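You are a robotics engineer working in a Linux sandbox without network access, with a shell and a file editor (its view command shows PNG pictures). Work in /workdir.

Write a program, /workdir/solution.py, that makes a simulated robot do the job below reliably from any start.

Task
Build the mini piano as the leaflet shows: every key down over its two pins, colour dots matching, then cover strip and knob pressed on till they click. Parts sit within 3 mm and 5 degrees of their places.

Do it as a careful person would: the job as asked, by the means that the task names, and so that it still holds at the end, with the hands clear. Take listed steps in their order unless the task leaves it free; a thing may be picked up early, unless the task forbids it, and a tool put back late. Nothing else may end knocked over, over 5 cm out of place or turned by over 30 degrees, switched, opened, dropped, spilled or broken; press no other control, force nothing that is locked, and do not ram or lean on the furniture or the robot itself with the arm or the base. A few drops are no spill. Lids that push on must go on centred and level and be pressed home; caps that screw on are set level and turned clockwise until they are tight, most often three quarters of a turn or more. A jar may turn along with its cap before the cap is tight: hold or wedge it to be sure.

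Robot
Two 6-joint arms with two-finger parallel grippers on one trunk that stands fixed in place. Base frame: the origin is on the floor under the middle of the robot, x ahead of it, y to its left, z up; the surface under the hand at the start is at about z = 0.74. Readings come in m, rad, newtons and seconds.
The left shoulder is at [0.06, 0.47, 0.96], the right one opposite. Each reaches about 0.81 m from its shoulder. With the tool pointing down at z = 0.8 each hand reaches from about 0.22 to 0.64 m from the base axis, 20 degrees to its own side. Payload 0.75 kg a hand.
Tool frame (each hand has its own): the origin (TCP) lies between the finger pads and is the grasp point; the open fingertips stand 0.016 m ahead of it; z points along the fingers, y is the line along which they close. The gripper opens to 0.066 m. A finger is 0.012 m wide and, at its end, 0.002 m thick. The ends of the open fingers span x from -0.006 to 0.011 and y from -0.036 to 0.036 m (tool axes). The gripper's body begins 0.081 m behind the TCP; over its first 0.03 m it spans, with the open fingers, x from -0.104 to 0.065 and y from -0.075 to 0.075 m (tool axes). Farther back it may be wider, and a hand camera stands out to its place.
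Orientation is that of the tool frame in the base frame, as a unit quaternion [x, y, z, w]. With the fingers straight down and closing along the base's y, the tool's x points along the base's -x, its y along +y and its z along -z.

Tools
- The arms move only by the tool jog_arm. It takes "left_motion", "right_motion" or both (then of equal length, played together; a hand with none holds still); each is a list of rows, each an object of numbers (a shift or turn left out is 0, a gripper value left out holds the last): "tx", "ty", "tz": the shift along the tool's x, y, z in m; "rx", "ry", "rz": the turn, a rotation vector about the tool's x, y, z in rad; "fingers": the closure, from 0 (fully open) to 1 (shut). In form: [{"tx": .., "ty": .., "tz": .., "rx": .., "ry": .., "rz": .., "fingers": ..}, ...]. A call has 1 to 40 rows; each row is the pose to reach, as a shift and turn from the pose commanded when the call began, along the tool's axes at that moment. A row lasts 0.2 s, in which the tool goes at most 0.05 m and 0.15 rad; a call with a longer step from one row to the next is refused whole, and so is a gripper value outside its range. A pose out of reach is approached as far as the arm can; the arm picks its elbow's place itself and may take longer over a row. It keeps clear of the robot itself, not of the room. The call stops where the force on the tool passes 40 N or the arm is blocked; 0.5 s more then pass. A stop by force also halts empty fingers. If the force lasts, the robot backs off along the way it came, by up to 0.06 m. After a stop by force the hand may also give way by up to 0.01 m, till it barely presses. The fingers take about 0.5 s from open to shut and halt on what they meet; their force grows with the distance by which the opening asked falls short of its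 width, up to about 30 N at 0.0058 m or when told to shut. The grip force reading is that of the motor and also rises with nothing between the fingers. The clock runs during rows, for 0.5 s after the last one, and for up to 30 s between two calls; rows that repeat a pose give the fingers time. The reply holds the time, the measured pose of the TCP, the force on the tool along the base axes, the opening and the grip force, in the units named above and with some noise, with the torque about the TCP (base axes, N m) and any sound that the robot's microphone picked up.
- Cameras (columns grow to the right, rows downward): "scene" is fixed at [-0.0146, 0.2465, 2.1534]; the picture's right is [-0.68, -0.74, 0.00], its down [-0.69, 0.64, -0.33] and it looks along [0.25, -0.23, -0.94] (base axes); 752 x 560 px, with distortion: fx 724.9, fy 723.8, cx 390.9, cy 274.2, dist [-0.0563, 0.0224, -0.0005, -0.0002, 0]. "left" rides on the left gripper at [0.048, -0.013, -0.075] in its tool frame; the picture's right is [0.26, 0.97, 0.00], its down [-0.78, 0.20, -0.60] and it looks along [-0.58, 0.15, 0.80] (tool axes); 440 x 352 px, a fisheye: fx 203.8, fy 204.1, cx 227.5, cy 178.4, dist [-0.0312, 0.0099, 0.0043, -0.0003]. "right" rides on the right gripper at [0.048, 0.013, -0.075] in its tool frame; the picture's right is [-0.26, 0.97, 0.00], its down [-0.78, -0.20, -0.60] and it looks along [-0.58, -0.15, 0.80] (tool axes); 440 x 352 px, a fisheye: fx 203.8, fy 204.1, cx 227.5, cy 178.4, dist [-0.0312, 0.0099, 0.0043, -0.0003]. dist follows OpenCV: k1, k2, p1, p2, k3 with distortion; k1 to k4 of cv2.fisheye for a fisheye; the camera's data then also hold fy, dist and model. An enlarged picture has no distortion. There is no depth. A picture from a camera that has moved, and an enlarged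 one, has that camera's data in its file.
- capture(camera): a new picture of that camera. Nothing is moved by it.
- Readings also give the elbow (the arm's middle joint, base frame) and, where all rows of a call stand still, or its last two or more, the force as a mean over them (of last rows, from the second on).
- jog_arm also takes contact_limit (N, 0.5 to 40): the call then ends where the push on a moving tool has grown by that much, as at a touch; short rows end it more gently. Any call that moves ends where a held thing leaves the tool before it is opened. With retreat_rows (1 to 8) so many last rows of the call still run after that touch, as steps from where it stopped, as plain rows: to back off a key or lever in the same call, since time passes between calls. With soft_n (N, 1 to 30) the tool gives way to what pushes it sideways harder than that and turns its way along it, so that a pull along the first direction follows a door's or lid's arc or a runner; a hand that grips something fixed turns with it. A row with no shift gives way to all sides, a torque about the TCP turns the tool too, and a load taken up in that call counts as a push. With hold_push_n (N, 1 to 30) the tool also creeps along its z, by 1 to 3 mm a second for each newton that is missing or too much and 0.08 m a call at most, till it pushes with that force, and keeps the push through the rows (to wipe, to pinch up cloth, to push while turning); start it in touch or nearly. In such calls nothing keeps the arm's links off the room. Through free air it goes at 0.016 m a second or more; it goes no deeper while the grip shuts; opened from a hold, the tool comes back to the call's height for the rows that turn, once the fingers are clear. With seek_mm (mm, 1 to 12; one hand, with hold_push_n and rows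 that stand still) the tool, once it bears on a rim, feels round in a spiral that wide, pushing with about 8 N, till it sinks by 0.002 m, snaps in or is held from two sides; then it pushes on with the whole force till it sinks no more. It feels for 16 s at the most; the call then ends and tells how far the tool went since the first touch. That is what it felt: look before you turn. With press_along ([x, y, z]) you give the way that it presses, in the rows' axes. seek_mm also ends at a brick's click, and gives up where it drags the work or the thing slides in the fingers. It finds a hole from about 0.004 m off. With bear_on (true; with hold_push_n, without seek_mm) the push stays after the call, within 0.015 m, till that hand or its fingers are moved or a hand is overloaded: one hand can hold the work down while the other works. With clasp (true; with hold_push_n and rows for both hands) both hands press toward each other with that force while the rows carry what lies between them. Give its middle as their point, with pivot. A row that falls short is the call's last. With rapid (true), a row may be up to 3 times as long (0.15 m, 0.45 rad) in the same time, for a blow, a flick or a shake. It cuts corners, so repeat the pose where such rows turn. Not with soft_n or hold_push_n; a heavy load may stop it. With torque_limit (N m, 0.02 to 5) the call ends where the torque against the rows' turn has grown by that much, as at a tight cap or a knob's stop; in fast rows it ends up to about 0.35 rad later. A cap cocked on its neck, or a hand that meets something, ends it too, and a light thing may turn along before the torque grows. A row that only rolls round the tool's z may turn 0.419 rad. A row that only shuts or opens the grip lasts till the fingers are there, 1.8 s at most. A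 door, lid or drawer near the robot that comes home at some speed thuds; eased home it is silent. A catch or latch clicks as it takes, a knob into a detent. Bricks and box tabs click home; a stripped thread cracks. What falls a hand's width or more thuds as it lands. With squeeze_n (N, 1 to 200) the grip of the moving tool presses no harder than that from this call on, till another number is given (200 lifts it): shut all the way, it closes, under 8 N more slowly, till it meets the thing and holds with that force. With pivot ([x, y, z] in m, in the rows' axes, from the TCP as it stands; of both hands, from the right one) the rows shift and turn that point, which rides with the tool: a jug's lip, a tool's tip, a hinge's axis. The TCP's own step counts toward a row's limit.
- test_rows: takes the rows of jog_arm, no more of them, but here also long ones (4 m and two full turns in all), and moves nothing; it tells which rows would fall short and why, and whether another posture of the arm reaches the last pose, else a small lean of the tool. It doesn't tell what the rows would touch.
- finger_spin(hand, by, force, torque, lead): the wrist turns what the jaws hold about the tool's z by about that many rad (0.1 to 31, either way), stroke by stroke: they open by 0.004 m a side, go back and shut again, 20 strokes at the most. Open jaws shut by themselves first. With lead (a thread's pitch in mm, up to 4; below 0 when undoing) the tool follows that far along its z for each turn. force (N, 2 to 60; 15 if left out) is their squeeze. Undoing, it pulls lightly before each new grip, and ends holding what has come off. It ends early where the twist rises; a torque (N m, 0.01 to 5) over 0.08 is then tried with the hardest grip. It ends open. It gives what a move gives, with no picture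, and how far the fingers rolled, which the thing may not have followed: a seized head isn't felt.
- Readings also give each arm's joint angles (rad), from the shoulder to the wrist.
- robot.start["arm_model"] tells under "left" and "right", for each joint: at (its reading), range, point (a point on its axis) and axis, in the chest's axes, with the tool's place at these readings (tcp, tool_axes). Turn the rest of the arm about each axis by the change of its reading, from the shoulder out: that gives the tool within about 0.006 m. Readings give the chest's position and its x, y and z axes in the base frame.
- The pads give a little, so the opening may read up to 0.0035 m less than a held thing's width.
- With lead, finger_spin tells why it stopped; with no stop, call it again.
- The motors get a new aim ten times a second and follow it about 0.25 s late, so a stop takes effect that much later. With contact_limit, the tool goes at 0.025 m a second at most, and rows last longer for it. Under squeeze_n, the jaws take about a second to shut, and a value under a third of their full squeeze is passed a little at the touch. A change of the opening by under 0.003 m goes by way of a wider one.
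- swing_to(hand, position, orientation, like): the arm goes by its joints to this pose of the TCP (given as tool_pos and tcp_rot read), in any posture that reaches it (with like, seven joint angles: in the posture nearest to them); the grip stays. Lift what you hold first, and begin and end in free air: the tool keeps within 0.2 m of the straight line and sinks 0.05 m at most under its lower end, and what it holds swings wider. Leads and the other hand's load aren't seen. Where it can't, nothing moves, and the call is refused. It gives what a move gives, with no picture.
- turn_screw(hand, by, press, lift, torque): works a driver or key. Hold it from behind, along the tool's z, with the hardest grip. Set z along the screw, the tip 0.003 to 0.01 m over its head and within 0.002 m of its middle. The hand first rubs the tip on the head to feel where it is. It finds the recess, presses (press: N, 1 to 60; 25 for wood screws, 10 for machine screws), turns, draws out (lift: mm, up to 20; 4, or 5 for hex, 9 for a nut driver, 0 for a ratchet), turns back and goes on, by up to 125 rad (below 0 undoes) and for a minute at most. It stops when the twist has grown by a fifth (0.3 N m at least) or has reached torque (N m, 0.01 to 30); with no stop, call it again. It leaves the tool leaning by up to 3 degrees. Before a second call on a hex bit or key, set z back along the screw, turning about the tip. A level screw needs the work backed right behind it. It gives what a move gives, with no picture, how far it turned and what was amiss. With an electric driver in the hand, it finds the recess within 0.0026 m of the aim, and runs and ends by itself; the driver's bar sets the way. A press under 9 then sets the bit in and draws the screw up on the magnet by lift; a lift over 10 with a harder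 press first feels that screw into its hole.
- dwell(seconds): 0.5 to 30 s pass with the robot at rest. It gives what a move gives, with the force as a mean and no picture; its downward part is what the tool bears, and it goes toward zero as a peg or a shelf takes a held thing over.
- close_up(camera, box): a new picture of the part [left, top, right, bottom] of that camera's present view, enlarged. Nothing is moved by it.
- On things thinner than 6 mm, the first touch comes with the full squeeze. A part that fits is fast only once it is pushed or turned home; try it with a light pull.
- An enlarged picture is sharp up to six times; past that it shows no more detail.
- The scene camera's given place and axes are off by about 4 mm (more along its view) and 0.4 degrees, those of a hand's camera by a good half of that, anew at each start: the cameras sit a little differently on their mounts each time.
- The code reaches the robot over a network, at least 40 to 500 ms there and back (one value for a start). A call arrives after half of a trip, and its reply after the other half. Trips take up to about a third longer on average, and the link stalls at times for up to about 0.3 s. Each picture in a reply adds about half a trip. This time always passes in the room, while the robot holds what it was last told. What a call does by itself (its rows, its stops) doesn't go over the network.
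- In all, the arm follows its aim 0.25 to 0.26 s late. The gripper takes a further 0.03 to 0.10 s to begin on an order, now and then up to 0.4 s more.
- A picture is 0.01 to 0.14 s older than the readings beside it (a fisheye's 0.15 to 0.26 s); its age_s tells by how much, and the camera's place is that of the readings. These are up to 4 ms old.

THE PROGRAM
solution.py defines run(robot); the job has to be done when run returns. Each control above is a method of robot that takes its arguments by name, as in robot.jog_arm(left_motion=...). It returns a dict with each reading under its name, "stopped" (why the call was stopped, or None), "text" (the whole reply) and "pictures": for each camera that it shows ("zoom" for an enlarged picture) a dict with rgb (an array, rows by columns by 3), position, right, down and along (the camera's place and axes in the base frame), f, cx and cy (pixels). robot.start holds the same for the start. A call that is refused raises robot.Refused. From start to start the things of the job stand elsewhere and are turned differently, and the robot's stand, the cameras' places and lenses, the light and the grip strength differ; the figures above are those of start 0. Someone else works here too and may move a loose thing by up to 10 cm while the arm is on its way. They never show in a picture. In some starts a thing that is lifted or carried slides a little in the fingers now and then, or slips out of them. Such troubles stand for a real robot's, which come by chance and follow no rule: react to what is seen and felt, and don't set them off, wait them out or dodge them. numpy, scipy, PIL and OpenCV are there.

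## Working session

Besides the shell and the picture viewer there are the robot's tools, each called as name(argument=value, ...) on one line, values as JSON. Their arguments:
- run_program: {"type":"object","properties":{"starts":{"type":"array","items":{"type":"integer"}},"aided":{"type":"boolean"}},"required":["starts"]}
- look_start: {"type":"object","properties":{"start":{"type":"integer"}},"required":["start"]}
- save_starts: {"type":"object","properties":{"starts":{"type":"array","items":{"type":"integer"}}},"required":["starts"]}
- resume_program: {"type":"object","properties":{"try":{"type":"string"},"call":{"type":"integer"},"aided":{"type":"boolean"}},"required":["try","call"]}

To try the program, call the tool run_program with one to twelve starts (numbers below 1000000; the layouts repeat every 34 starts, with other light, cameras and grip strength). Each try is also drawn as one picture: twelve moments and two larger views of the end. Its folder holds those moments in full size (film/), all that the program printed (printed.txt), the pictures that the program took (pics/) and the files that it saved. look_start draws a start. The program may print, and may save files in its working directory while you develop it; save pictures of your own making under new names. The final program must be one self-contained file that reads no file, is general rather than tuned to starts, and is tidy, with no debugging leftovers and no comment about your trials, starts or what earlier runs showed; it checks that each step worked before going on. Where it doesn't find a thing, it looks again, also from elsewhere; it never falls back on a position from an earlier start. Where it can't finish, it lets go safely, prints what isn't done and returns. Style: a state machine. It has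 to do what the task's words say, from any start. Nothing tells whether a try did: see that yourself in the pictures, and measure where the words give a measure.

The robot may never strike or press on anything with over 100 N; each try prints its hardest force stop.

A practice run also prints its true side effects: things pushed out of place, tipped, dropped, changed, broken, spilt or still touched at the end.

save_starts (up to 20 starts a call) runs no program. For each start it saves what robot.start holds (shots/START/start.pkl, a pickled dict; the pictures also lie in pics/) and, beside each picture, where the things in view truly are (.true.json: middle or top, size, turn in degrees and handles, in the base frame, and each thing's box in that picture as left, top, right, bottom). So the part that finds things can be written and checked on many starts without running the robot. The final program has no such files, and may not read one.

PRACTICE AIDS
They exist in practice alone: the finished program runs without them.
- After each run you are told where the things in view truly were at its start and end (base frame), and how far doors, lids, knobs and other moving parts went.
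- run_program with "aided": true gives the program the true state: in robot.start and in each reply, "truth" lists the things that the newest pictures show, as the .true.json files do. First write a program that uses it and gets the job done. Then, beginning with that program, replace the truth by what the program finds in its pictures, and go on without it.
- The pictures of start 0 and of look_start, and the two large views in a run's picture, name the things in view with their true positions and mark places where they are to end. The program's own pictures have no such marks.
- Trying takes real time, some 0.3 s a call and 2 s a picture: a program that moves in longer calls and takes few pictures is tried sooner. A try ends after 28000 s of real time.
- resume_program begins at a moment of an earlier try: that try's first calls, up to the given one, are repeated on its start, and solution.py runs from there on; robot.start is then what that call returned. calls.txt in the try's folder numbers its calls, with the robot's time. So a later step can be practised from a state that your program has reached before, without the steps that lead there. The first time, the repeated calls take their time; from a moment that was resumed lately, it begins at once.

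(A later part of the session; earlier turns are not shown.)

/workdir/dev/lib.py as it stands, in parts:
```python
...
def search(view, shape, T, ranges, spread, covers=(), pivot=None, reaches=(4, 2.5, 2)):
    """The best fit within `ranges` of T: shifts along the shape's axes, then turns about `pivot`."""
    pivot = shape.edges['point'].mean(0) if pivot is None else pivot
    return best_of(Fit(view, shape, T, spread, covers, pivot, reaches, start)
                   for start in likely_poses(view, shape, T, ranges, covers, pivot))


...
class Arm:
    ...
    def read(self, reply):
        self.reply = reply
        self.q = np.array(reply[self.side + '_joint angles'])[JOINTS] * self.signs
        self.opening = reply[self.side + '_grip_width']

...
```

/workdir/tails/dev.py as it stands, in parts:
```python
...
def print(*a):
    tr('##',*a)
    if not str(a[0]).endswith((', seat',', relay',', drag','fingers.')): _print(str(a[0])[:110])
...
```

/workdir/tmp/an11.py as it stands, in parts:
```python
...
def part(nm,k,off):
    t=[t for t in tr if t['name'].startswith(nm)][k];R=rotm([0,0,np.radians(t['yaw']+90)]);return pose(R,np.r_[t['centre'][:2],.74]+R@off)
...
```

run_program(starts=[171,172,175,179,181,183,184,186])

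```text
start 171: the program ran to its end; ended at 1202 s after 614 calls; force stops 0; side effects: none; picture: runs/028_start171/film.png
truly, at the start (base frame, m): red-dot piano key middle [0.303, 0.098, 0.748], turned -94.0 degrees; orange-dot piano key middle [0.523, -0.306, 0.748], turned -87.0 degrees; yellow-dot piano key middle [0.55, 0.263, 0.748], turned -43.0 degrees; green-dot piano key middle [0.322, 0.23, 0.748], turned -84.0 degrees; teal-dot piano key middle [0.244, -0.463, 0.748], turned 169.0 degrees; blue-dot piano key middle [0.387, 0.041, 0.748], turned -85.0 degrees; purple-dot piano key middle [0.591, 0.121, 0.748], turned 176.0 degrees; pink-dot piano key middle [0.361, -0.463, 0.748], turned 177.0 degrees; black piano key middle [0.324, 0.159, 0.753], turned -85.0 degrees; black piano key middle [0.523, 0.022, 0.753], turned -92.0 degrees; black piano key middle [0.453, 0.132, 0.753], turned -79.0 degrees; black piano key middle [0.297, -0.3, 0.753], turned -76.0 degrees; black piano key middle [0.535, -0.506, 0.753], turned 150.0 degrees; cover strip middle [0.269, -0.11, 0.749], turned -82.0 degrees; volume knob middle [0.443, -0.37, 0.749], turned -174.0 degrees; piano frame middle [0.413, -0.132, 0.768], turned -90.0 degrees
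truly, at the end (base frame, m): red-dot piano key middle [0.413, -0.065, 0.768], turned -89.0 degrees; orange-dot piano key middle [0.413, -0.088, 0.768], turned -90.0 degrees; yellow-dot piano key middle [0.414, -0.112, 0.768], turned -90.0 degrees; green-dot piano key middle [0.414, -0.136, 0.768], turned -89.0 degrees; teal-dot piano key middle [0.414, -0.159, 0.768], turned -90.0 degrees; blue-dot piano key middle [0.414, -0.182, 0.768], turned -90.0 degrees; purple-dot piano key middle [0.414, -0.206, 0.768], turned -90.0 degrees; pink-dot piano key middle [0.415, -0.23, 0.768], turned -89.0 degrees; black piano key middle [0.434, -0.074, 0.773], turned -90.0 degrees; black piano key middle [0.435, -0.144, 0.773], turned -89.0 degrees; black piano key middle [0.434, -0.102, 0.773], turned -90.0 degrees; black piano key middle [0.435, -0.171, 0.773], turned -89.0 degrees; black piano key middle [0.435, -0.197, 0.773], turned -89.0 degrees; cover strip middle [0.473, -0.147, 0.787], turned -89.0 degrees; volume knob middle [0.379, -0.029, 0.795], turned 141.0 degrees; brown mailer right front ear middle [0.272, 0.51, 0.741], turned to -0.0 degrees (shut 90.0, open 0.0)
truly, parts that move: brown mailer right front ear turns from 90 (shut) to 0 (open) degrees: -0 at the start, -0 to -0 on the way, -0 at the end
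The piano is built.
t 1202 cpu 60 calls 614 mem 352

start 172: the program ran to its end; ended at 1347 s after 726 calls; force stops 0; side effects: none; picture: runs/028_start172/film.png
truly, at the start (base frame, m): red-dot piano key middle [0.317, 0.001, 0.748], turned -94.0 degrees; orange-dot piano key middle [0.245, -0.57, 0.748], turned 179.0 degrees; yellow-dot piano key middle [0.44, 0.172, 0.748], turned 1.0 degrees; green-dot piano key middle [0.31, 0.123, 0.748], turned -117.0 degrees; teal-dot piano key middle [0.584, -0.481, 0.748], turned 74.0 degrees; blue-dot piano key middle [0.322, -0.048, 0.748], turned -89.0 degrees; purple-dot piano key middle [0.586, -0.055, 0.748], turned -156.0 degrees; pink-dot piano key middle [0.418, -0.431, 0.748], turned -97.0 degrees; black piano key middle [0.432, 0.056, 0.753], turned -94.0 degrees; black piano key middle [0.449, 0.007, 0.753], turned -103.0 degrees; black piano key middle [0.541, 0.097, 0.753], turned -13.0 degrees; black piano key middle [0.282, -0.434, 0.753], turned 51.0 degrees; black piano key middle [0.554, -0.38, 0.753], turned -123.0 degrees; cover strip middle [0.273, -0.194, 0.749], turned -100.0 degrees; volume knob middle [0.616, -0.209, 0.749], turned 144.0 degrees; memory stick box middle [0.285, 0.215, 0.748], turned -8.0 degrees
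truly, at the end (base frame, m): red-dot piano key middle [0.414, -0.165, 0.768], turned -90.0 degrees; orange-dot piano key middle [0.414, -0.188, 0.768], turned -90.0 degrees; yellow-dot piano key middle [0.414, -0.212, 0.768], turned -90.0 degrees; green-dot piano key middle [0.413, -0.235, 0.768], turned -90.0 degrees; teal-dot piano key middle [0.414, -0.259, 0.768], turned -90.0 degrees; blue-dot piano key middle [0.414, -0.282, 0.768], turned -90.0 degrees; purple-dot piano key middle [0.414, -0.306, 0.768], turned -90.0 degrees; pink-dot piano key middle [0.413, -0.329, 0.768], turned -90.0 degrees; black piano key middle [0.434, -0.202, 0.773], turned -90.0 degrees; black piano key middle [0.435, -0.244, 0.773], turned -91.0 degrees; black piano key middle [0.434, -0.174, 0.773], turned -90.0 degrees; black piano key middle [0.434, -0.297, 0.773], turned -90.0 degrees; black piano key middle [0.434, -0.27, 0.773], turned -90.0 degrees; cover strip middle [0.473, -0.247, 0.787], turned -90.0 degrees; volume knob middle [0.38, -0.128, 0.795], turned -37.0 degrees; brown mailer front wall middle [0.271, 0.52, 0.741], turned to -0.0 degrees (shut 90.0, open 0.0)
truly, parts that move: brown mailer front wall turns from 90 (shut) to 0 (open) degrees: -0 at the start, -0 to -0 on the way, -0 at the end
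Trouble in grasp: the fingers do not get down round the black key
Trouble in grasp: the right arm was stopped: out of reach
Trouble in grasp: the right arm was stopped: out of reach
The piano is built.
t 1347 cpu 155 calls 726 mem 359

start 175: the program ran to its end; ended at 1052 s after 591 calls; force stops 0; side effects: none; picture: runs/028_start175/film.png
truly, at the start (base frame, m): red-dot piano key middle [0.379, 0.022, 0.748], turned -88.0 degrees; orange-dot piano key middle [0.567, -0.415, 0.748], turned -105.0 degrees; yellow-dot piano key middle [0.592, 0.111, 0.748], turned 88.0 degrees; green-dot piano key middle [0.342, 0.153, 0.748], turned -98.0 degrees; teal-dot piano key middle [0.371, -0.609, 0.748], turned 146.0 degrees; blue-dot piano key middle [0.363, -0.044, 0.748], turned -109.0 degrees; purple-dot piano key middle [0.548, -0.036, 0.748], turned -67.0 degrees; pink-dot piano key middle [0.381, -0.466, 0.748], turned -73.0 degrees; black piano key middle [0.338, 0.08, 0.753], turned -66.0 degrees; black piano key middle [0.623, 0.155, 0.753], turned 87.0 degrees; black piano key middle [0.657, 0.051, 0.753], turned -88.0 degrees; black piano key middle [0.589, -0.509, 0.753], turned -90.0 degrees; black piano key middle [0.582, -0.194, 0.753], turned 15.0 degrees; cover strip middle [0.31, -0.304, 0.749], turned -94.0 degrees; volume knob middle [0.433, -0.402, 0.749], turned 171.0 degrees; memory stick box middle [0.335, 0.215, 0.748], turned -8.0 degrees
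truly, at the end (base frame, m): red-dot piano key middle [0.463, -0.164, 0.768], turned -90.0 degrees; orange-dot piano key middle [0.463, -0.188, 0.768], turned -90.0 degrees; yellow-dot piano key middle [0.464, -0.211, 0.768], turned -90.0 degrees; green-dot piano key middle [0.464, -0.235, 0.768], turned -90.0 degrees; teal-dot piano key middle [0.463, -0.258, 0.768], turned -90.0 degrees; blue-dot piano key middle [0.464, -0.282, 0.768], turned -90.0 degrees; purple-dot piano key middle [0.464, -0.306, 0.768], turned -90.0 degrees; pink-dot piano key middle [0.464, -0.329, 0.768], turned -90.0 degrees; black piano key middle [0.484, -0.202, 0.773], turned -90.0 degrees; black piano key middle [0.484, -0.174, 0.773], turned -90.0 degrees; black piano key middle [0.484, -0.243, 0.773], turned -90.0 degrees; black piano key middle [0.484, -0.297, 0.773], turned -90.0 degrees; black piano key middle [0.484, -0.27, 0.773], turned -90.0 degrees; cover strip middle [0.523, -0.247, 0.787], turned 90.0 degrees; volume knob middle [0.43, -0.128, 0.795], turned 126.0 degrees; brown mailer front wall middle [0.321, 0.52, 0.741], turned to -0.0 degrees (shut 90.0, open 0.0)
truly, parts that move: brown mailer front wall turns from 90 (shut) to 0 (open) degrees: -0 at the start, -0 to -0 on the way, -0 at the end; brown mailer right inner wall turns from 90 (shut) to 0 (open) degrees: 0 at the start, 0 to 0 on the way, 0 at the end; brown mailer right wall top turns from 90 (shut) to 0 (open) degrees: 0 at the start, 0 to 0 on the way, 0 at the end
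Trouble in grasp: the right arm was stopped: stopped in row 11 (right hand): the held thing left the tool; the
The piano is built.
t 1052 cpu 54 calls 591 mem 365

start 179: the program ran to its end; ended at 1051 s after 596 calls; force stops 0; side effects: none; picture: runs/028_start179/film.png
truly, at the start (base frame, m): red-dot piano key middle [0.508, 0.359, 0.748], turned 95.0 degrees; orange-dot piano key middle [0.633, -0.229, 0.748], turned 30.0 degrees; yellow-dot piano key middle [0.593, 0.256, 0.748], turned -110.0 degrees; green-dot piano key middle [0.364, 0.274, 0.748], turned -104.0 degrees; teal-dot piano key middle [0.491, -0.448, 0.748], turned -142.0 degrees; blue-dot piano key middle [0.427, 0.081, 0.748], turned -95.0 degrees; purple-dot piano key middle [0.542, 0.138, 0.748], turned -91.0 degrees; pink-dot piano key middle [0.336, -0.246, 0.748], turned -87.0 degrees; black piano key middle [0.393, 0.159, 0.753], turned 110.0 degrees; black piano key middle [0.606, 0.041, 0.753], turned -74.0 degrees; black piano key middle [0.556, 0.18, 0.753], turned -80.0 degrees; black piano key middle [0.527, -0.277, 0.753], turned -159.0 degrees; black piano key middle [0.662, -0.359, 0.753], turned 119.0 degrees; cover strip middle [0.303, -0.051, 0.749], turned -92.0 degrees; volume knob middle [0.618, -0.125, 0.749], turned 172.0 degrees; piano frame middle [0.463, -0.082, 0.768], turned -90.0 degrees
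truly, at the end (base frame, m): red-dot piano key middle [0.462, -0.015, 0.768], turned -90.0 degrees; orange-dot piano key middle [0.463, -0.039, 0.768], turned -90.0 degrees; yellow-dot piano key middle [0.463, -0.062, 0.768], turned -90.0 degrees; green-dot piano key middle [0.463, -0.086, 0.768], turned -90.0 degrees; teal-dot piano key middle [0.463, -0.109, 0.768], turned -90.0 degrees; blue-dot piano key middle [0.462, -0.133, 0.768], turned -90.0 degrees; purple-dot piano key middle [0.462, -0.156, 0.768], turned -90.0 degrees; pink-dot piano key middle [0.462, -0.18, 0.768], turned -90.0 degrees; black piano key middle [0.483, -0.053, 0.773], turned -90.0 degrees; black piano key middle [0.483, -0.094, 0.773], turned -90.0 degrees; black piano key middle [0.483, -0.024, 0.773], turned -90.0 degrees; black piano key middle [0.483, -0.121, 0.773], turned -90.0 degrees; black piano key middle [0.483, -0.148, 0.773], turned -90.0 degrees; cover strip middle [0.522, -0.098, 0.787], turned 90.0 degrees; volume knob middle [0.429, 0.021, 0.795], turned 172.0 degrees; brown mailer right front ear middle [0.322, 0.56, 0.741], turned to -0.0 degrees (shut 90.0, open 0.0)
truly, parts that move: brown mailer right front ear turns from 90 (shut) to 0 (open) degrees: -0 at the start, -0 to -0 on the way, -0 at the end
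The piano is built.
t 1051 cpu 57 calls 596 mem 341

start 181: the program ran to its end; ended at 870 s after 560 calls; force stops 0; side effects: none; picture: runs/028_start181/film.png
truly, at the start (base frame, m): red-dot piano key middle [0.29, 0.007, 0.748], turned -88.0 degrees; orange-dot piano key middle [0.511, -0.503, 0.748], turned -72.0 degrees; yellow-dot piano key middle [0.575, 0.087, 0.748], turned -81.0 degrees; green-dot piano key middle [0.332, 0.13, 0.748], turned -65.0 degrees; teal-dot piano key middle [0.473, -0.602, 0.748], turned 98.0 degrees; blue-dot piano key middle [0.373, -0.068, 0.748], turned -83.0 degrees; purple-dot piano key middle [0.491, -0.004, 0.748], turned -73.0 degrees; pink-dot piano key middle [0.31, -0.573, 0.748], turned 84.0 degrees; black piano key middle [0.308, 0.057, 0.753], turned -76.0 degrees; black piano key middle [0.522, -0.066, 0.753], turned -90.0 degrees; black piano key middle [0.516, 0.177, 0.753], turned 126.0 degrees; black piano key middle [0.366, -0.483, 0.753], turned -42.0 degrees; black piano key middle [0.521, -0.425, 0.753], turned 65.0 degrees; cover strip middle [0.246, -0.306, 0.749], turned -87.0 degrees; volume knob middle [0.404, -0.405, 0.749], turned -76.0 degrees; memory stick box middle [0.285, 0.215, 0.748], turned -8.0 degrees
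truly, at the end (base frame, m): red-dot piano key middle [0.413, -0.165, 0.768], turned -90.0 degrees; orange-dot piano key middle [0.414, -0.188, 0.768], turned -90.0 degrees; yellow-dot piano key middle [0.413, -0.212, 0.768], turned -90.0 degrees; green-dot piano key middle [0.413, -0.235, 0.768], turned -90.0 degrees; teal-dot piano key middle [0.414, -0.259, 0.768], turned -90.0 degrees; blue-dot piano key middle [0.414, -0.282, 0.768], turned -90.0 degrees; purple-dot piano key middle [0.414, -0.306, 0.768], turned -90.0 degrees; pink-dot piano key middle [0.413, -0.329, 0.768], turned -90.0 degrees; black piano key middle [0.434, -0.297, 0.773], turned -90.0 degrees; black piano key middle [0.434, -0.174, 0.773], turned -90.0 degrees; black piano key middle [0.434, -0.27, 0.773], turned -90.0 degrees; black piano key middle [0.434, -0.243, 0.773], turned -90.0 degrees; black piano key middle [0.434, -0.202, 0.773], turned -90.0 degrees; cover strip middle [0.473, -0.247, 0.787], turned -90.0 degrees; volume knob middle [0.38, -0.128, 0.795], turned 149.0 degrees; brown mailer front wall middle [0.271, 0.52, 0.741], turned to -0.0 degrees (shut 90.0, open 0.0)
truly, parts that move: brown mailer front wall turns from 90 (shut) to 0 (open) degrees: -0 at the start, -0 to -0 on the way, -0 at the end; brown mailer right inner wall turns from 90 (shut) to 0 (open) degrees: 0 at the start, 0 to 0 on the way, 0 at the end
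The piano is built.
t 870 cpu 55 calls 560 mem 360

start 183: the program ran to its end; ended at 1089 s after 661 calls; force stops 1, the hardest at 40 N; side effects: none; picture: runs/028_start183/film.png
truly, at the start (base frame, m): red-dot piano key middle [0.355, 0.052, 0.748], turned -82.0 degrees; orange-dot piano key middle [0.491, -0.597, 0.748], turned -84.0 degrees; yellow-dot piano key middle [0.525, 0.181, 0.748], turned 13.0 degrees; green-dot piano key middle [0.416, 0.182, 0.748], turned -110.0 degrees; teal-dot piano key middle [0.343, -0.489, 0.748], turned -104.0 degrees; blue-dot piano key middle [0.364, -0.017, 0.748], turned -93.0 degrees; purple-dot piano key middle [0.536, 0.063, 0.748], turned -105.0 degrees; pink-dot piano key middle [0.413, -0.392, 0.748], turned -105.0 degrees; black piano key middle [0.329, 0.11, 0.753], turned -92.0 degrees; black piano key middle [0.534, -0.011, 0.753], turned 82.0 degrees; black piano key middle [0.622, 0.163, 0.753], turned 108.0 degrees; black piano key middle [0.64, -0.454, 0.753], turned 92.0 degrees; black piano key middle [0.588, -0.24, 0.753], turned -153.0 degrees; cover strip middle [0.323, -0.222, 0.749], turned -80.0 degrees; volume knob middle [0.538, -0.399, 0.749], turned 136.0 degrees; piano frame middle [0.463, -0.182, 0.768], turned -90.0 degrees
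truly, at the end (base frame, m): red-dot piano key middle [0.453, -0.118, 0.768], turned -87.0 degrees; orange-dot piano key middle [0.454, -0.141, 0.768], turned -87.0 degrees; yellow-dot piano key middle [0.456, -0.164, 0.768], turned -87.0 degrees; green-dot piano key middle [0.457, -0.188, 0.768], turned -87.0 degrees; teal-dot piano key middle [0.458, -0.211, 0.768], turned -87.0 degrees; blue-dot piano key middle [0.459, -0.235, 0.768], turned -87.0 degrees; purple-dot piano key middle [0.46, -0.258, 0.768], turned -87.0 degrees; pink-dot piano key middle [0.461, -0.282, 0.768], turned -87.0 degrees; black piano key middle [0.476, -0.154, 0.773], turned -87.0 degrees; black piano key middle [0.478, -0.196, 0.773], turned -87.0 degrees; black piano key middle [0.474, -0.126, 0.773], turned -87.0 degrees; black piano key middle [0.481, -0.249, 0.773], turned -87.0 degrees; black piano key middle [0.479, -0.222, 0.773], turned -87.0 degrees; cover strip middle [0.517, -0.196, 0.787], turned -87.0 degrees; volume knob middle [0.417, -0.083, 0.795], turned -75.0 degrees; brown mailer right front ear middle [0.322, 0.46, 0.741], turned to -0.0 degrees (shut 90.0, open 0.0)
truly, parts that move: brown mailer right front ear turns from 90 (shut) to 0 (open) degrees: -0 at the start, -0 to -0 on the way, -0 at the end
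Trouble in press: the knob does not click
Trouble in recover: the right arm was stopped: stopped in row 12 (right hand): the force on the tool passed it
The piano is built.
t 1089 cpu 63 calls 661 mem 340

start 184: the program ran to its end; ended at 1377 s after 704 calls; force stops 0; side effects: none; picture: runs/028_start184/film.png
truly, at the start (base frame, m): red-dot piano key middle [0.328, 0.109, 0.748], turned -89.0 degrees; orange-dot piano key middle [0.471, -0.444, 0.748], turned -54.0 degrees; yellow-dot piano key middle [0.525, 0.274, 0.748], turned 40.0 degrees; green-dot piano key middle [0.295, 0.208, 0.748], turned -76.0 degrees; teal-dot piano key middle [0.364, -0.471, 0.748], turned 179.0 degrees; blue-dot piano key middle [0.307, 0.036, 0.748], turned 84.0 degrees; purple-dot piano key middle [0.504, 0.117, 0.748], turned -123.0 degrees; pink-dot piano key middle [0.594, -0.317, 0.748], turned -80.0 degrees; black piano key middle [0.336, 0.151, 0.753], turned -83.0 degrees; black piano key middle [0.55, -0.021, 0.753], turned 138.0 degrees; black piano key middle [0.402, 0.26, 0.753], turned 5.0 degrees; black piano key middle [0.364, -0.329, 0.753], turned 74.0 degrees; black piano key middle [0.274, -0.422, 0.753], turned 99.0 degrees; cover strip middle [0.263, -0.175, 0.749], turned -81.0 degrees; volume knob middle [0.432, -0.539, 0.749], turned 3.0 degrees; piano frame middle [0.413, -0.132, 0.768], turned -90.0 degrees
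truly, at the end (base frame, m): red-dot piano key middle [0.414, -0.065, 0.768], turned -90.0 degrees; orange-dot piano key middle [0.414, -0.088, 0.768], turned -90.0 degrees; yellow-dot piano key middle [0.413, -0.111, 0.768], turned -90.0 degrees; green-dot piano key middle [0.283, 0.168, 0.807], turned 120.0 degrees; teal-dot piano key middle [0.414, -0.158, 0.768], turned -90.0 degrees; blue-dot piano key middle [0.414, -0.182, 0.768], turned -90.0 degrees; purple-dot piano key middle [0.414, -0.205, 0.768], turned -90.0 degrees; pink-dot piano key middle [0.414, -0.229, 0.768], turned -90.0 degrees; black piano key middle [0.434, -0.102, 0.773], turned -90.0 degrees; black piano key middle [0.435, -0.143, 0.773], turned -90.0 degrees; black piano key middle [0.434, -0.074, 0.773], turned -90.0 degrees; black piano key middle [0.434, -0.17, 0.773], turned -91.0 degrees; black piano key middle [0.434, -0.197, 0.773], turned -90.0 degrees; cover strip middle [0.263, -0.175, 0.749], turned -81.0 degrees; volume knob middle [0.432, -0.539, 0.749], turned 3.0 degrees; brown mailer right front ear middle [0.272, 0.51, 0.741], turned to -0.0 degrees (shut 90.0, open 0.0)
truly, parts that move: brown mailer right front ear turns from 90 (shut) to 0 (open) degrees: -0 at the start, -0 to -0 on the way, -0 at the end; brown mailer right outer wall turns from 90 (shut) to 0 (open) degrees: -0 at the start, -0 to -0 on the way, -0 at the end
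Trouble in grasp: the right arm was stopped: stopped in row 11 (right hand): the held thing left the tool; the
Not fitted: green key, cover strip, knob.
t 1377 cpu 324 calls 704 mem 377

start 186: the program ran to its end; ended at 944 s after 546 calls; force stops 0; side effects: none; picture: runs/028_start186/film.png
truly, at the start (base frame, m): red-dot piano key middle [0.373, 0.145, 0.748], turned -92.0 degrees; orange-dot piano key middle [0.563, -0.478, 0.748], turned 18.0 degrees; yellow-dot piano key middle [0.539, 0.247, 0.748], turned -104.0 degrees; green-dot piano key middle [0.346, 0.278, 0.748], turned -77.0 degrees; teal-dot piano key middle [0.297, -0.33, 0.748], turned -6.0 degrees; blue-dot piano key middle [0.346, 0.08, 0.748], turned -87.0 degrees; purple-dot piano key middle [0.525, 0.17, 0.748], turned -69.0 degrees; pink-dot piano key middle [0.568, -0.304, 0.748], turned -47.0 degrees; black piano key middle [0.38, 0.216, 0.753], turned -83.0 degrees; black piano key middle [0.518, 0.083, 0.753], turned -100.0 degrees; black piano key middle [0.452, 0.34, 0.753], turned 22.0 degrees; black piano key middle [0.427, -0.335, 0.753], turned 153.0 degrees; black piano key middle [0.457, -0.462, 0.753], turned -78.0 degrees; cover strip middle [0.291, -0.078, 0.749], turned -89.0 degrees; volume knob middle [0.351, -0.401, 0.749], turned -96.0 degrees; piano frame middle [0.463, -0.082, 0.768], turned -90.0 degrees
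truly, at the end (base frame, m): red-dot piano key middle [0.463, -0.015, 0.768], turned -90.0 degrees; orange-dot piano key middle [0.463, -0.038, 0.768], turned -90.0 degrees; yellow-dot piano key middle [0.463, -0.062, 0.768], turned -90.0 degrees; green-dot piano key middle [0.464, -0.085, 0.768], turned -90.0 degrees; teal-dot piano key middle [0.464, -0.109, 0.768], turned -90.0 degrees; blue-dot piano key middle [0.463, -0.132, 0.768], turned -90.0 degrees; purple-dot piano key middle [0.464, -0.155, 0.768], turned -90.0 degrees; pink-dot piano key middle [0.463, -0.179, 0.768], turned -90.0 degrees; black piano key middle [0.484, -0.053, 0.773], turned -89.0 degrees; black piano key middle [0.484, -0.093, 0.773], turned -90.0 degrees; black piano key middle [0.484, -0.024, 0.773], turned -90.0 degrees; black piano key middle [0.484, -0.12, 0.773], turned -90.0 degrees; black piano key middle [0.484, -0.148, 0.773], turned -90.0 degrees; cover strip middle [0.523, -0.097, 0.787], turned 90.0 degrees; volume knob middle [0.43, 0.022, 0.795], turned 61.0 degrees; brown mailer right front ear middle [0.322, 0.56, 0.741], turned to -0.0 degrees (shut 90.0, open 0.0)
truly, parts that move: brown mailer right front ear turns from 90 (shut) to 0 (open) degrees: -0 at the start, -0 to -0 on the way, -0 at the end
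The piano is built.
t 944 cpu 49 calls 546 mem 318
```

```bash
cd /workdir; cp -r src src_run028; grep -n "green key" runs/028_start184/trace.txt | head -30; grep -n "knob" runs/028_start183/trace.txt | head -30; cat tmp/seg.sh
```

```text
420:[396] 657s ## green key: left arm, relay
433:[414] 692s ## green key: right arm, seat
453:[443] 745s ## green key: left arm, relay
480:[473] 788s  unfound ['green key']
495:[485] 813s  unfound ['green key']
496:[487] 840s  unfound ['green key']
497:[489] 846s  unfound ['green key']
498:[491] 852s  unfound ['green key']
499:[493] 858s  unfound ['green key']
636:[611] 1067s  unfound ['green key']
648:[622] 1097s  unfound ['green key']
649:[624] 1126s  unfound ['green key']
650:[626] 1133s  unfound ['green key']
651:[628] 1139s  unfound ['green key']
652:[630] 1146s  unfound ['green key']
678:[645] 1170s  unfound ['green key']
690:[656] 1200s  unfound ['green key']
691:[658] 1230s  unfound ['green key']
692:[660] 1237s  unfound ['green key']
695:[662] 1244s  unfound ['green key']
696:[664] 1251s  unfound ['green key']
722:[679] 1273s  unfound ['green key']
734:[690] 1303s  unfound ['green key']
735:[692] 1333s  unfound ['green key']
736:[694] 1340s  unfound ['green key']
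737:[696] 1346s  unfound ['green key']
738:[698] 1352s  unfound ['green key']
753:[703] 1377s ## Not fitted: green key, cover strip, knob.
651:[590] 973s ## knob: right arm, seat
678:[617] 1020s ## Trouble in press: the knob does not click
687:[628] 1040s ## knob: right arm, seat
#!/bin/bash
# seg.sh RUN from to : compact trace segment
awk -v a=$2 -v b=$3 '{i=substr($1,2,length($1)-2)+0} i>=a&&i<=b' /workdir/runs/$1/trace.txt | tr -s ' ' | sed -E 's/\[ /[/g; s/ \]/]/g; s/^\[([0-9]+)\] [0-9]+s/\1/; s/\. / /g; s/\.\]/]/g' | grep -Ev "${4:-zzzz}" | cut -c1-120
```

```bash
cd /workdir; bash tmp/seg.sh 028_start184 414 496; echo; bash tmp/seg.sh 028_start183 590 661
```

```text
414 sight 0.80/152 [-0.1 -0.7 0.8 -1.3 -0.8 -2] tip [2.1 1.9 62.2]
414 -> choose
414 ## green key: right arm, seat
414 -> approach cost 0.3 grip [-94 -5 10.5] z [2.8 0 -9.6] x -1.0 src [286.1 203.9] goal [476.6 -130.4]
417 sight 0.98/114 [2.9 2.5 1.8 0 -0.3 2] tip [-4.4 0 59.7]
417 cal 0.98 [2.9 2.5 1.8 0 -0.3 2] -> [2.8 2.4 1.6 0.1 0.2 2]
417 -> grasp
419 sight 0.92/140 [-0.1 -1.1 -0.7 -1.1 -0.9 -0.6] tip [-0.9 2.1 19.1]
421 sight 0.94/121 [-0.6 0.8 -1 0.3 -0.1 3.4] tip [-1.6 -1.2 -1.9]
423 sight 0.85/133 [1.3 -0.5 1.2 -0.2 -2.2 -1] tip [-3.7 1.7 -3.1]
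425 sight 0.89/130 [0.2 0.4 0.7 0.2 -1.6 1.1] tip [-2.3 0.4 -1.7]
427 sight 0.60/125 [-0.6 0 -0.8 0 -1.4 -1.8] tip [-1.3 -0.1 -0.6]
429 !! ['stopped in row 11 (right hand): the held thing left the tool; the commanded pose is now the measured one']
429 ## Trouble in grasp: the right arm was stopped: stopped in row 11 (right hand): the held thing left the tool; the co
434 -> survey
441 meas 396 0.88 [292.6 184]
441 meas 396 0.34 [291.4 68.6]
441 unfound []
441 -> choose
441 -> inspect
443 sight 0.96/83 [-2.2 -0.5 -0.8 0 -0.6 3.7] tip [18.5 -16.7 -70.1]
443 -> choose
443 ## green key: left arm, relay
443 -> approach cost 9.6 grip [-18 -0 7.6] z [-5.2 -0 8.5] x -1.0 src [292.6 184] goal [287.6 162.4]
446 sight 0.97/124 [1.6 -0.2 1.2 2.6 0.1 0.3] tip [-3 -0.1 -59.9]
446 cal 0.97 [1.6 -0.2 1.2 2.6 0.1 0.3] -> [1.1 -0 1 2.6 -0.8 0.6]
446 -> grasp
448 sight 0.71/124 [-0.1 0.1 -0.4 0.9 -0.1 -1] tip [-0.1 -1 -16.9]
450 sight 0.72/110 [-1.3 0.8 -0.7 0 -0.8 2.8] tip [-0.2 -1.1 -0.8]
453 load 0.74/87 [1.4 0.1 0.6 -0.2 0.4 2.3] at [-19.6 -0 6.2] w 11.5
453 -> set_down
455 load 0.23/65 [0 0 0 0 0 0] at [-19.6 -0 6.2] w 11.5
460 -> check_spot
461 sight 0.43/61 [-0.8 -14.7 -3.7 -2.7 -0.1 0] tip [56.2 15.1 1.8]
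461 -> survey
468 meas 396 0.29 [906.6 333.5]
468 meas 396 0.20 [799.3 281.7]
469 meas 396 0.16 [703.2 200.5]
469 meas 396 0.16 [633.1 128.7]
470 meas 396 0.16 [727.8 221.2]
470 meas 396 0.17 [731.8 235.1]
471 meas 396 0.45 [642.6 39.2]
471 meas 396 0.48 [615 139]
472 meas 396 0.27 [293.9 154.3]
473 meas 416 0.73 [259.6 43.7]
473 meas 396 0.00 [556.4 82.4]
473 meas 224 1.00 [270.3 -175.4]
473 meas 144 0.00 [438.9 -540.3]
473 meas 5110 0.87 [476.5 -147.4]
473 unfound ['green key']
480 meas 396 0.28 [906.6 333.5]
480 meas 396 0.20 [799.3 281.7]
481 meas 396 0.16 [717.9 210.3]
481 meas 396 0.16 [718.1 204.1]
482 meas 396 0.16 [727.8 221.2]
482 meas 396 0.17 [731.8 235.1]
483 meas 396 0.45 [642.6 39.2]
483 meas 396 0.48 [614.5 142.5]
484 meas 396 0.27 [293.9 154.2]
485 meas 416 0.40 [259.6 43.7]
485 meas 396 0.00 [556.4 82.4]
485 meas 224 0.00 [270.4 -175.4]
485 meas 144 0.00 [438.9 -540.3]
485 meas 5110 0.27 [476.8 -147.2]
485 unfound ['green key']
487 unfound ['green key']
489 unfound ['green key']
491 unfound ['green key']
493 unfound ['green key']
495 meas 396 0.49 [898.1 -288.4]
495 meas 396 0.77 [788.8 -279.2]
495 meas 396 0.66 [813.6 -274.4]
495 meas 396 0.63 [816.4 -267.5]
495 meas 396 0.27 [671.5 -165.9]
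495 meas 396 0.25 [683.5 -154.3]
495 meas 396 0.21 [225 67.7]
495 meas 396 0.28 [231.6 -58]
495 unfound []
495 -> choose
495 -> inspect

590 frame 0.87/817 [-0.6 -1.1 -1.4 -0.6 9.5 -3.2]
590 -> choose
590 ## knob: right arm, seat
590 -> approach cost 0.0 grip [0 0 8] z [0 -0 -10] x 1.0 src [539.4 -396.1] goal [432.4 -76.9]
592 sight 1.00/32 [-1.1 -1.8 -0.9 -0 -0 -0] tip [-2.4 1.1 59.7]
592 cal 1.00 [-1.1 -1.8 -0.9 -0 -0 -0] -> [-1.1 -1.8 -0.8 0 0 -0]
592 -> grasp
594 sight 1.00/42 [-0 -1.6 0.1 0.1 -0.2 -0] tip [1.5 0.3 25.8]
596 sight 0.85/48 [0.1 0.3 -0 -0.1 -0.3 -0.3] tip [0.5 -1.8 0.9]
599 load 1.00/33 [-0.5 0.1 -0.2 -0.1 -0.2 -0] at [1 -0.1 9.1] w 20.9
599 -> line_up
603 load 1.00/33 [-0.1 0 -0.1 -0.1 -0.2 -0] at [1 -0.1 9.2] w 20.9
603 frame 0.92/986 [-1.2 0.2 0.4 0.4 3.2 1.7]
603 ERR [2.3 -0.3 59.5]
603 -> lower
605 load 1.00/33 [-0 0 0 -0.1 -0 0] at [1.1 -0.1 9.2] w 20.9
605 frame 0.83/676 [0.5 -0.4 -0.3 -0.9 1.3 1.9]
605 ERR [-1.6 0.4 20.6]
607 load 1.00/33 [0 -0 -0 0 -0 0] at [1.1 -0.1 9.2] w 20.9
607 frame 0.81/685 [-0 0.2 0.1 0.2 0.4 -0.9]
607 ERR [-0.5 -0.2 21]
609 load 1.00/33 [0 0 0 0 0 -0] at [1.1 -0.1 9.2] w 20.9
609 frame 0.83/590 [0.2 -0.2 -0.1 1.3 -0.2 -0.8]
609 ERR [0.3 0.4 13.3]
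610 !! ['heard: snap']
611 load 1.00/33 [-0 -0 0 0 -0 -0] at [1.1 -0.1 9.2] w 20.9
611 frame 0.82/471 [-0.9 0.1 -0.8 -0.5 1.4 -0.7]
611 ERR [-0.2 0.1 1.2]
611 -> press
617 ## Trouble in press: the knob does not click
618 !! ['stopped in row 12 (right hand): the force on the tool passed its limit at 40 N (the readings are from after the
618 ## Trouble in recover: the right arm was stopped: stopped in row 12 (right hand): the force on the tool passed its l
619 !! ['heard: pop']
619 -> set_down
622 load 0.91/35 [1.1 -0.6 -0.2 0.7 0.6 0.1] at [-0.1 0.4 9.4] w 20.7
627 -> check_spot
628 sight 1.00/32 [-3.2 0.7 1.4 -0 0 0] tip [-1.5 -4.7 52.9]
628 -> choose
628 ## knob: right arm, seat
628 -> approach cost 0.0 grip [0 0 8] z [0 0 -10] x -1.0 src [381.9 -1] goal [432.4 -76.9]
630 sight 1.00/32 [0.3 0 1.7 0 -0 0] tip [0.5 -0.3 58.7]
630 cal 1.00 [0.3 0 1.7 0 -0 0] -> [0.3 0 1.6 0 -0.1 -0]
630 -> grasp
632 sight 1.00/40 [0.2 0.1 0.2 0 0.2 -0] tip [-2.1 -1.5 27.9]
634 sight 0.75/48 [-0.6 0 0.4 -0.3 0.1 -0.4] tip [0.6 0.1 1.6]
636 sight 0.90/48 [0.1 0.2 0.1 -0.2 0.3 -0.3] tip [0.3 0.9 -1.9]
638 sight 0.81/48 [-0.2 0.4 0.2 -0 0.3 -0.1] tip [-0 0.5 -1.5]
641 load 1.00/32 [0.2 0 -0.6 0.1 0.3 -0] at [-0.2 -0 7.1] w 20.4
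641 -> line_up
643 load 1.00/32 [0.1 0 -0.1 -0.1 0.1 0] at [-0.3 -0.1 7.2] w 20.4
643 frame 0.91/854 [-5.7 -1.6 0.4 -2.9 12.2 55.9]
643 ERR [11.9 4.6 56.5]
643 -> lower
645 load 1.00/32 [-0 -0 0 -0 0 -0] at [-0.3 -0.1 7.2] w 20.4
645 frame 0.92/772 [0.9 2.4 -1.1 4.8 -3.2 2.6]
645 ERR [0.2 -2.4 21.8]
647 load 1.00/32 [-0 0 -0 -0 0 0] at [-0.3 -0.1 7.2] w 20.4
647 frame 0.93/777 [-0.3 -0.2 0.8 -0.8 -0 -0.5]
647 ERR [0.5 -0.2 22.1]
649 load 1.00/32 [0 -0 0 0 -0.1 -0] at [-0.3 -0.1 7.2] w 20.4
649 frame 0.90/749 [-0.4 -0.9 -0.4 -3.1 1.3 -0.1]
649 ERR [0.7 0.3 15.6]
651 load 1.00/32 [0 -0 -0 0 -0 -0] at [-0.3 -0.1 7.2] w 20.4
651 frame 0.92/727 [-0.1 0.5 0.1 2.8 0.5 -1.6]
651 ERR [0.7 1 9.3]
653 load 1.00/32 [0 0 0 -0 0 0] at [-0.3 -0.1 7.2] w 20.4
653 frame 0.90/713 [0.8 0.6 0.1 1.7 -1.7 1.3]
653 ERR [-0.4 0.1 5]
653 -> press
654 !! ['heard: snap']
655 -> release
658 -> check_seat
659 frame 0.91/990 [0.6 -1.1 -0.1 -1.1 -1 -6.2]
659 -> choose
659 -> finish
660 ## The piano is built.
```

```bash
cd /workdir; python3 tmp/show.py 028_start184 3 1.5 453 455 461 >/dev/null; cp tmp/a.png tmp/b.png; python3 tmp/show.py 028_start184 1 1.5 472; grep -B6 "does not click" runs/027_start1*/trace.txt | grep -E "snap|click" | cut -c1-150; cat tmp/show.py
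```

```text
runs/027_start139/trace.txt:[646] 1180s ## Trouble in press: the cover strip does not click
runs/027_start153/trace.txt:[556] 1227s ## Trouble in press: the cover strip does not click
runs/027_start153/trace.txt:[616] 1345s ## Trouble in press: the knob does not click
import sys; sys.path.insert(0,'/workdir/dev')
from dbg import *
d,st,log=load_run(sys.argv[1]);F=load(d+'/fits.pkl');cols=int(sys.argv[2]);scale=float(sys.argv[3]);ims=[]
for a in sys.argv[4:]:
    i=int(a.strip('r'));v=picture(log[i]);fs=[]
    for k,uv,m,T,sh in F:
        if k==i and 'r' not in a: fs.append(type('f',(),dict(uv=uv,matched=m)))
    im=draw(v,fs[-3:],scale*440/v.size[0]);im=cv2.copyMakeBorder(im,0,max(0,round(352*scale)-im.shape[0]),0,0,0)[:round(352*scale),:round(440*scale)];cv2.putText(im,a,(4,18),0,.6,(255,255,0),2);ims.append(im)
save('/workdir/tmp/a.png',tile(ims,cols))
```

View /workdir/tmp/b.png

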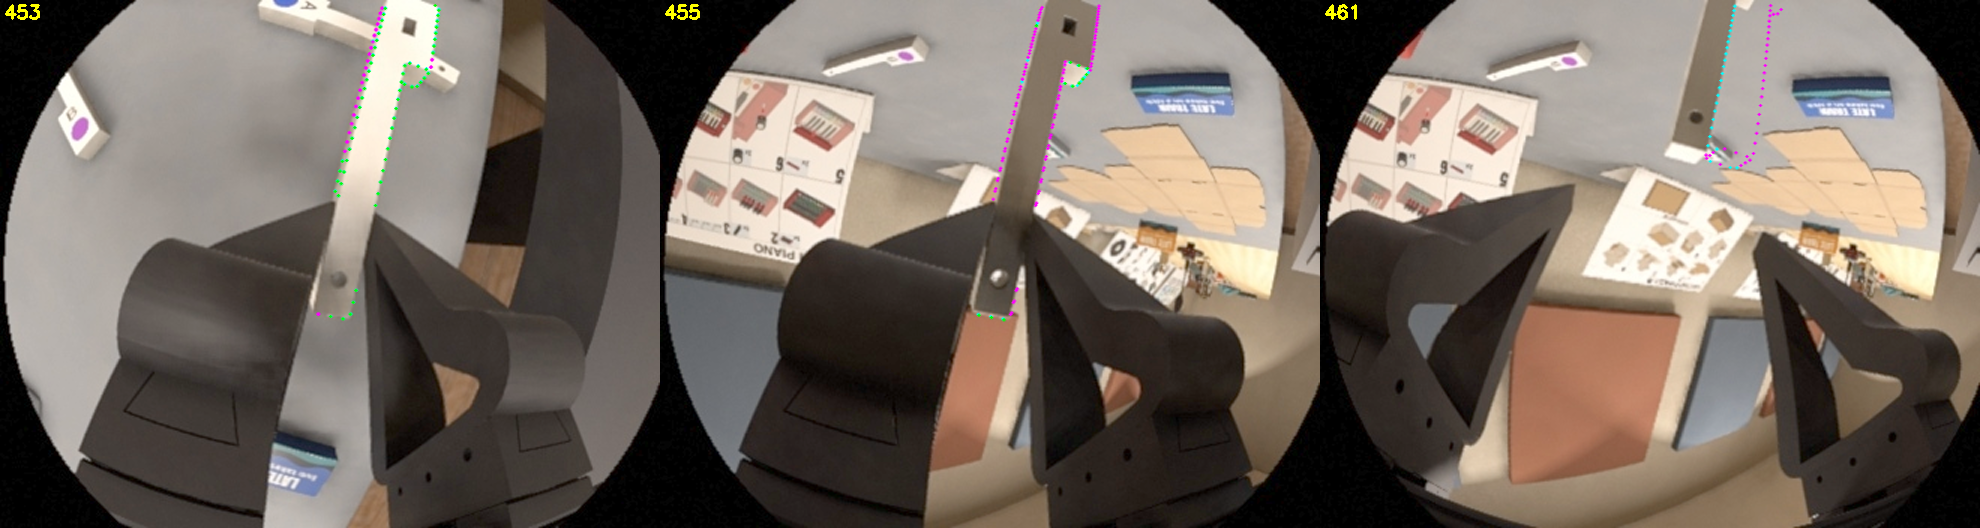

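View /workdir/tmp/a.png

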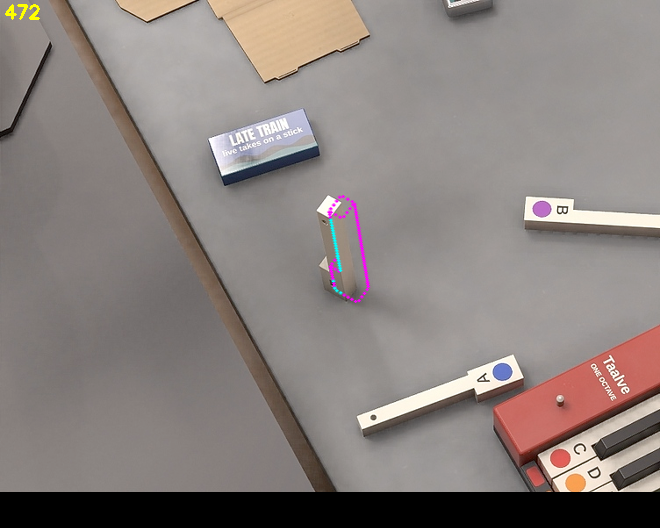

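```bash
cd /workdir; for f in runs/02[0-8]_start*/trace.txt; do python3 - $f <<'EOF'
import sys,re
L=open(sys.argv[1]).read().split('\n');state='';part='';out=[]
for l in L:
    m=re.search(r'-> (\w+)',l)
    if m and ' cal ' not in l: state=m.group(1)
    m=re.search(r'## (.*): (left|right) arm',l)
    if m: part=m.group(1)
    if 'heard' in l and ('snap' in l or 'pop' in l): out.append((part[:5],state,re.findall(r"heard: ([^']*)",l)[0]))
    if 'not click' in l: out.append('NOCLICK')
if [o for o in out if o=='NOCLICK' or o[1]!='press' or o[2]!='snap'] or len(out)>2: print(sys.argv[1][5:18],out)
EOF
done
```

```text
021_start71/t [('cover', 'press', 'snap'), 'NOCLICK', ('knob', 'press', 'snap')]
021_start78/t [('cover', 'press', 'snap'), 'NOCLICK', ('knob', 'press', 'snap')]
023_start80/t [('cover', 'press', 'snap'), 'NOCLICK', ('knob', 'press', 'snap')]
023_start97/t [('cover', 'press', 'snap'), 'NOCLICK', ('knob', 'press', 'snap')]
027_start139/ ['NOCLICK', ('cover', 'press', 'snap'), ('knob', 'press', 'snap')]
027_start153/ ['NOCLICK', ('cover', 'press', 'snap'), 'NOCLICK', ('knob', 'press', 'snap')]
028_start183/ [('cover', 'press', 'snap'), ('knob', 'lower', 'snap'), 'NOCLICK', ('knob', 'press', 'pop'), ('knob', 'press', 'snap')]
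```

```bash
cd /workdir; sed -n 1,175p src/30_shapes.py
```

```text
# ---------------------------------------------------------------- outline models

EDGE = np.dtype([('point', float, 3), ('along', float, 3), ('face', float, 3), ('beyond', float, 3),
                 ('colour', float, 3), ('radius', float), ('least', float), ('noise', float),
                 ('matte', bool), ('trust', float)])
BRIGHT = np.ones(3) / 3
RED = np.array([1.0, -0.7, -0.3])
FELT = np.array([-1.6, 2.0, -0.4])
STEEL = np.array([1.0, -0.2, 0.3])
ANY = np.zeros(3)


class Shape:
    """Edge points and convex solids of a thing. Its methods take millimetres.

    An edge runs anticlockwise round its face. It is used where that face looks at the camera,
    by a cosine of `least`, and the face beyond it does not or, on a `matte` thing, is less lit.
    `colour` weighs the change of red, green and blue from outside to inside (ANY takes every change);
    `radius` rounds the edge.
    `noise` is the error, in pixels, to be expected where an edge is found.
    """

    def __init__(self, noise=0.6):
        self.edges, self.solids, self.noise = np.zeros(0, EDGE), [], noise

    def add(self, points, along, colour, face=0, beyond=0, radius=0, least=0.25, matte=False):
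        new = np.zeros(len(points), EDGE)
        values = points * MM, along, face, beyond, colour, radius * MM, least, self.noise, matte, 1
        for name, value in zip(EDGE.names, values):
            new[name] = value
        self.edges = np.concatenate([self.edges, new])

    def line(self, a, b, colour, step=5, **kind):
        a, b = np.array(a, float), np.array(b, float)
        count = max(2, round(np.linalg.norm(b - a) / step))
        self.add(a + (b - a) * (np.arange(count)[:, None] + 0.5) / count, unit(b - a), colour, **kind)

    def top(self, corners, colour, step):
        for a, b in zip(corners, np.roll(corners, -1, 0)):
            if np.linalg.norm(b - a) > 3:
                self.line(a, b, colour, step, face=UP)

    def ring(self, centre, radius, colour, count):
        R = about(2, (np.arange(count) + 0.5) * 2 * np.pi / count)
        self.add(centre + radius * R[..., 0], R[..., 1], colour, face=UP)

    def rod(self, x, y, low, high, radius, colour, step=3):
        self.line((x, y, low), (x, y, high), colour, step, radius=radius)
        self.line((x, y, high), (x, y, low), colour, step, radius=radius)

    def solid(self, corners):
        self.solids.append(np.unique(ConvexHull(np.array(corners) * MM).equations.round(7), axis=0))

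    def prism(self, low, high, colour, step, floor=True, **kind):
        """The edges between two level outlines."""
        faces = [high] + [[low[i - 1], low[i], high[i], high[i - 1]] for i in range(len(low))]
        normals = {}
        for face in faces + [low[::-1]] * floor:
            normal = unit(np.cross(face, np.roll(face, -1, 0)).sum(0).astype(float))
            normals.update({(face[i - 1], face[i]): normal for i in range(len(face))})
        for (a, b), normal in normals.items():
            if (b, a) in normals:
                self.line(a, b, colour, step, face=normal, beyond=normals[b, a], **kind)

    def block(self, low, high, *edges, **kind):
        self.prism(low, high, *edges, **kind)
        self.solid(low + high)

    def join(self, other, T, trust=1.0):
        """A new shape: this one, and another at pose T."""
        edges = other.edges.copy()
        edges['point'] = apply(T, edges['point'])
        for name in ('along', 'face', 'beyond'):
            edges[name] = edges[name] @ T[:3, :3].T
        edges['trust'] *= trust
        both = Shape()
        both.edges = np.concatenate([self.edges, edges])
        both.solids = self.solids + other.solids_at(T)
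        return both

    def solids_at(self, T):
        back = inverse(T)
        return [planes @ back for planes in self.solids]


def rectangle(x0, x1, y0, y1, z):
    return [(x0, y0, z), (x1, y0, z), (x1, y1, z), (x0, y1, z)]


def box(x0, x1, y0, y1, z0, z1):
    return rectangle(x0, x1, y0, y1, z0), rectangle(x0, x1, y0, y1, z1)


# The frame's axes: x from the key fronts to the rear pins (x = 0), y toward the knob, z from the table.
DOTS = {'red': (180, 55, 50), 'orange': (225, 128, 52), 'yellow': (225, 190, 48), 'green': (68, 140, 68),
        'teal': (58, 152, 152), 'blue': (58, 75, 155), 'purple': (130, 65, 148), 'pink': (210, 112, 138)}
KEY_WHITE = np.array([232, 226, 212])
HUES = unit(np.array([np.subtract(rgb, np.mean(rgb)) for rgb in DOTS.values()]))
HEAD_Y = 82.25 - 23.5 * np.arange(8)
SLOT_WIDTH = np.array([70.5 / 5] * 5 + [94 / 7] * 7 + [23.5])
SLOT_Y = 94 - np.cumsum(SLOT_WIDTH) + SLOT_WIDTH / 2
WHITE_SLOTS, BLACK_SLOTS = [0, 2, 4, 5, 7, 9, 11, 12], [1, 3, 6, 8, 10]
RAIL_Z, CHEEK_Z, KEY_HEIGHT, KEY_GAP = 19.6, 46.0, 16.0, 1.2
STUDS, SHAFT = [(4, 104), (4, -104)], (-89, 119)
COVER_LIP = 8.0


def frame_shape():
    shape = Shape()
    for y, hue in zip(HEAD_Y, HUES):
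        for side in (1, -1):
            x, edge = -130.8 + side * 4.5, y + side * 8
            shape.line((x, y - side * 5.5, 25.3), (x, y + side * 5.5, 25.3), hue, 3, face=UP)
            shape.line((-130.8 + side * 2.5, edge, 25.3), (-130.8 - side * 2.5, edge, 25.3), hue, 2, face=UP)
    for x in (0, -65, -103):
        for side in (1, -1):
            shape.line((x + side * 8.9, -side * 90, RAIL_Z), (x + side * 8.9, side * 90, RAIL_Z),
                       FELT, 9, face=UP, beyond=(side, 0, 0))
    for y0, y1 in ((95.8, 141.9), (-111.8, -95.8)):
        shape.block(*box(-134.2, 21.2, y0 + 2.7, y1 - 2.7, 15, CHEEK_Z - 2.7), RED, 6, False, radius=2.7)
        shape.solid(sum(box(-136.4, 23.4, y0 + 0.5, y1 - 0.5, 0, CHEEK_Z - 0.5), []))
    for x, side in ((24, 1), (15.1, -1)):
        shape.line((x, -side * 92, 35.5), (x, side * 92, 35.5), RED, 8, face=UP, beyond=(side, 0, 0))
    shape.solid(sum(box(15.1, 24, -96, 96, 0, 35.5), []))
    shape.solid(sum(box(-135.8, -125.8, -96, 96, 0, 25.1), []))
    for y in SLOT_Y:
        shape.rod(0, y, RAIL_Z + 2, RAIL_Z + 12, 1.93, STEEL)
    for x, y in [(-65, y) for y in SLOT_Y[BLACK_SLOTS]] + [(-103, y) for y in HEAD_Y]:
        shape.rod(x, y, RAIL_Z + 1, RAIL_Z + 4, 1.93, STEEL)
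    for x, y in STUDS + [SHAFT]:
        shape.rod(x, y, CHEEK_Z + 1, CHEEK_Z + 6, 2.95, -RED, 1.7)
    return shape


def head_offset(index):
    return HEAD_Y[index] - SLOT_Y[WHITE_SLOTS[index]]


def white_shape(index):
    """A white key; its origin lies under the rear hole."""
    shape, middle = Shape(0.9), head_offset(index)
    tail, head = (SLOT_WIDTH[WHITE_SLOTS[index]] - KEY_GAP) / 2, (23.5 - KEY_GAP) / 2
    corners = np.array([(-123, middle - head), (-83.1, middle - head), (-83.1, -tail), (12, -tail),
                        (12, tail), (-83.1, tail), (-83.1, middle + head), (-123, middle + head)])
    corners = corners[np.sum(np.linalg.norm(corners[:, None] - corners, axis=-1) < 1, 1) == 1]
    shape.prism(*([(x, y, z) for x, y in corners] for z in (0, KEY_HEIGHT)), BRIGHT, 4, least=0.03, matte=True)
    shape.ring((-109, middle, KEY_HEIGHT), 8, HUES[index] - BRIGHT / 2, 20)
    shape.ring((0, 0, KEY_HEIGHT), 2.55, -BRIGHT, 8)
    shape.solid(sum(box(-123, -83.1, middle - head, middle + head, 0, KEY_HEIGHT), []))
    shape.solid(sum(box(-83.1, 12, -tail, tail, 0, KEY_HEIGHT), []))
    return shape


def black_shape():
    """A black key; its origin lies under the rear hole. Its gloss may be darker or brighter than the ground."""
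    shape, cap = Shape(1.8), rectangle(-77, -20.4, -4.95, 4.95, 27)
    shape.block(*box(-82, 12, -6, 6, 0, KEY_HEIGHT), ANY, 3, least=0.03)
    shape.edges = shape.edges[(shape.edges['beyond'] @ UP < 0.9) | (shape.edges['point'][:, 0] > -20.4 * MM)]
    shape.block(rectangle(-82, -20.4, -6, 6, KEY_HEIGHT), cap, ANY, 3, False, least=0.03)
    shape.top(cap, ANY, 4)
    shape.top(rectangle(-30, 12, -6, 6, KEY_HEIGHT), ANY, 3)
    shape.ring((0, 0, KEY_HEIGHT), 2.7, -BRIGHT, 12)
    return shape


def cover_shape():
    shape = Shape(1.2)
    shape.top(rectangle(-111.8, 111.8, -20.78, 20.78, 18), ANY, 3.5)
    for side in (1, -1):
        shape.line((90 * side, 21 * side, 0), (-90 * side, 21 * side, 0), RED, 8, face=(0, side, 0))
        shape.ring((104 * side, 0, 18), 3.3, -BRIGHT, 14)
    shape.solid(sum(box(-112, 112, -21, 21, COVER_LIP, 18), []))
    shape.solid(sum(box(-94, 94, -21, 21, 0, COVER_LIP), []))
    return shape
```

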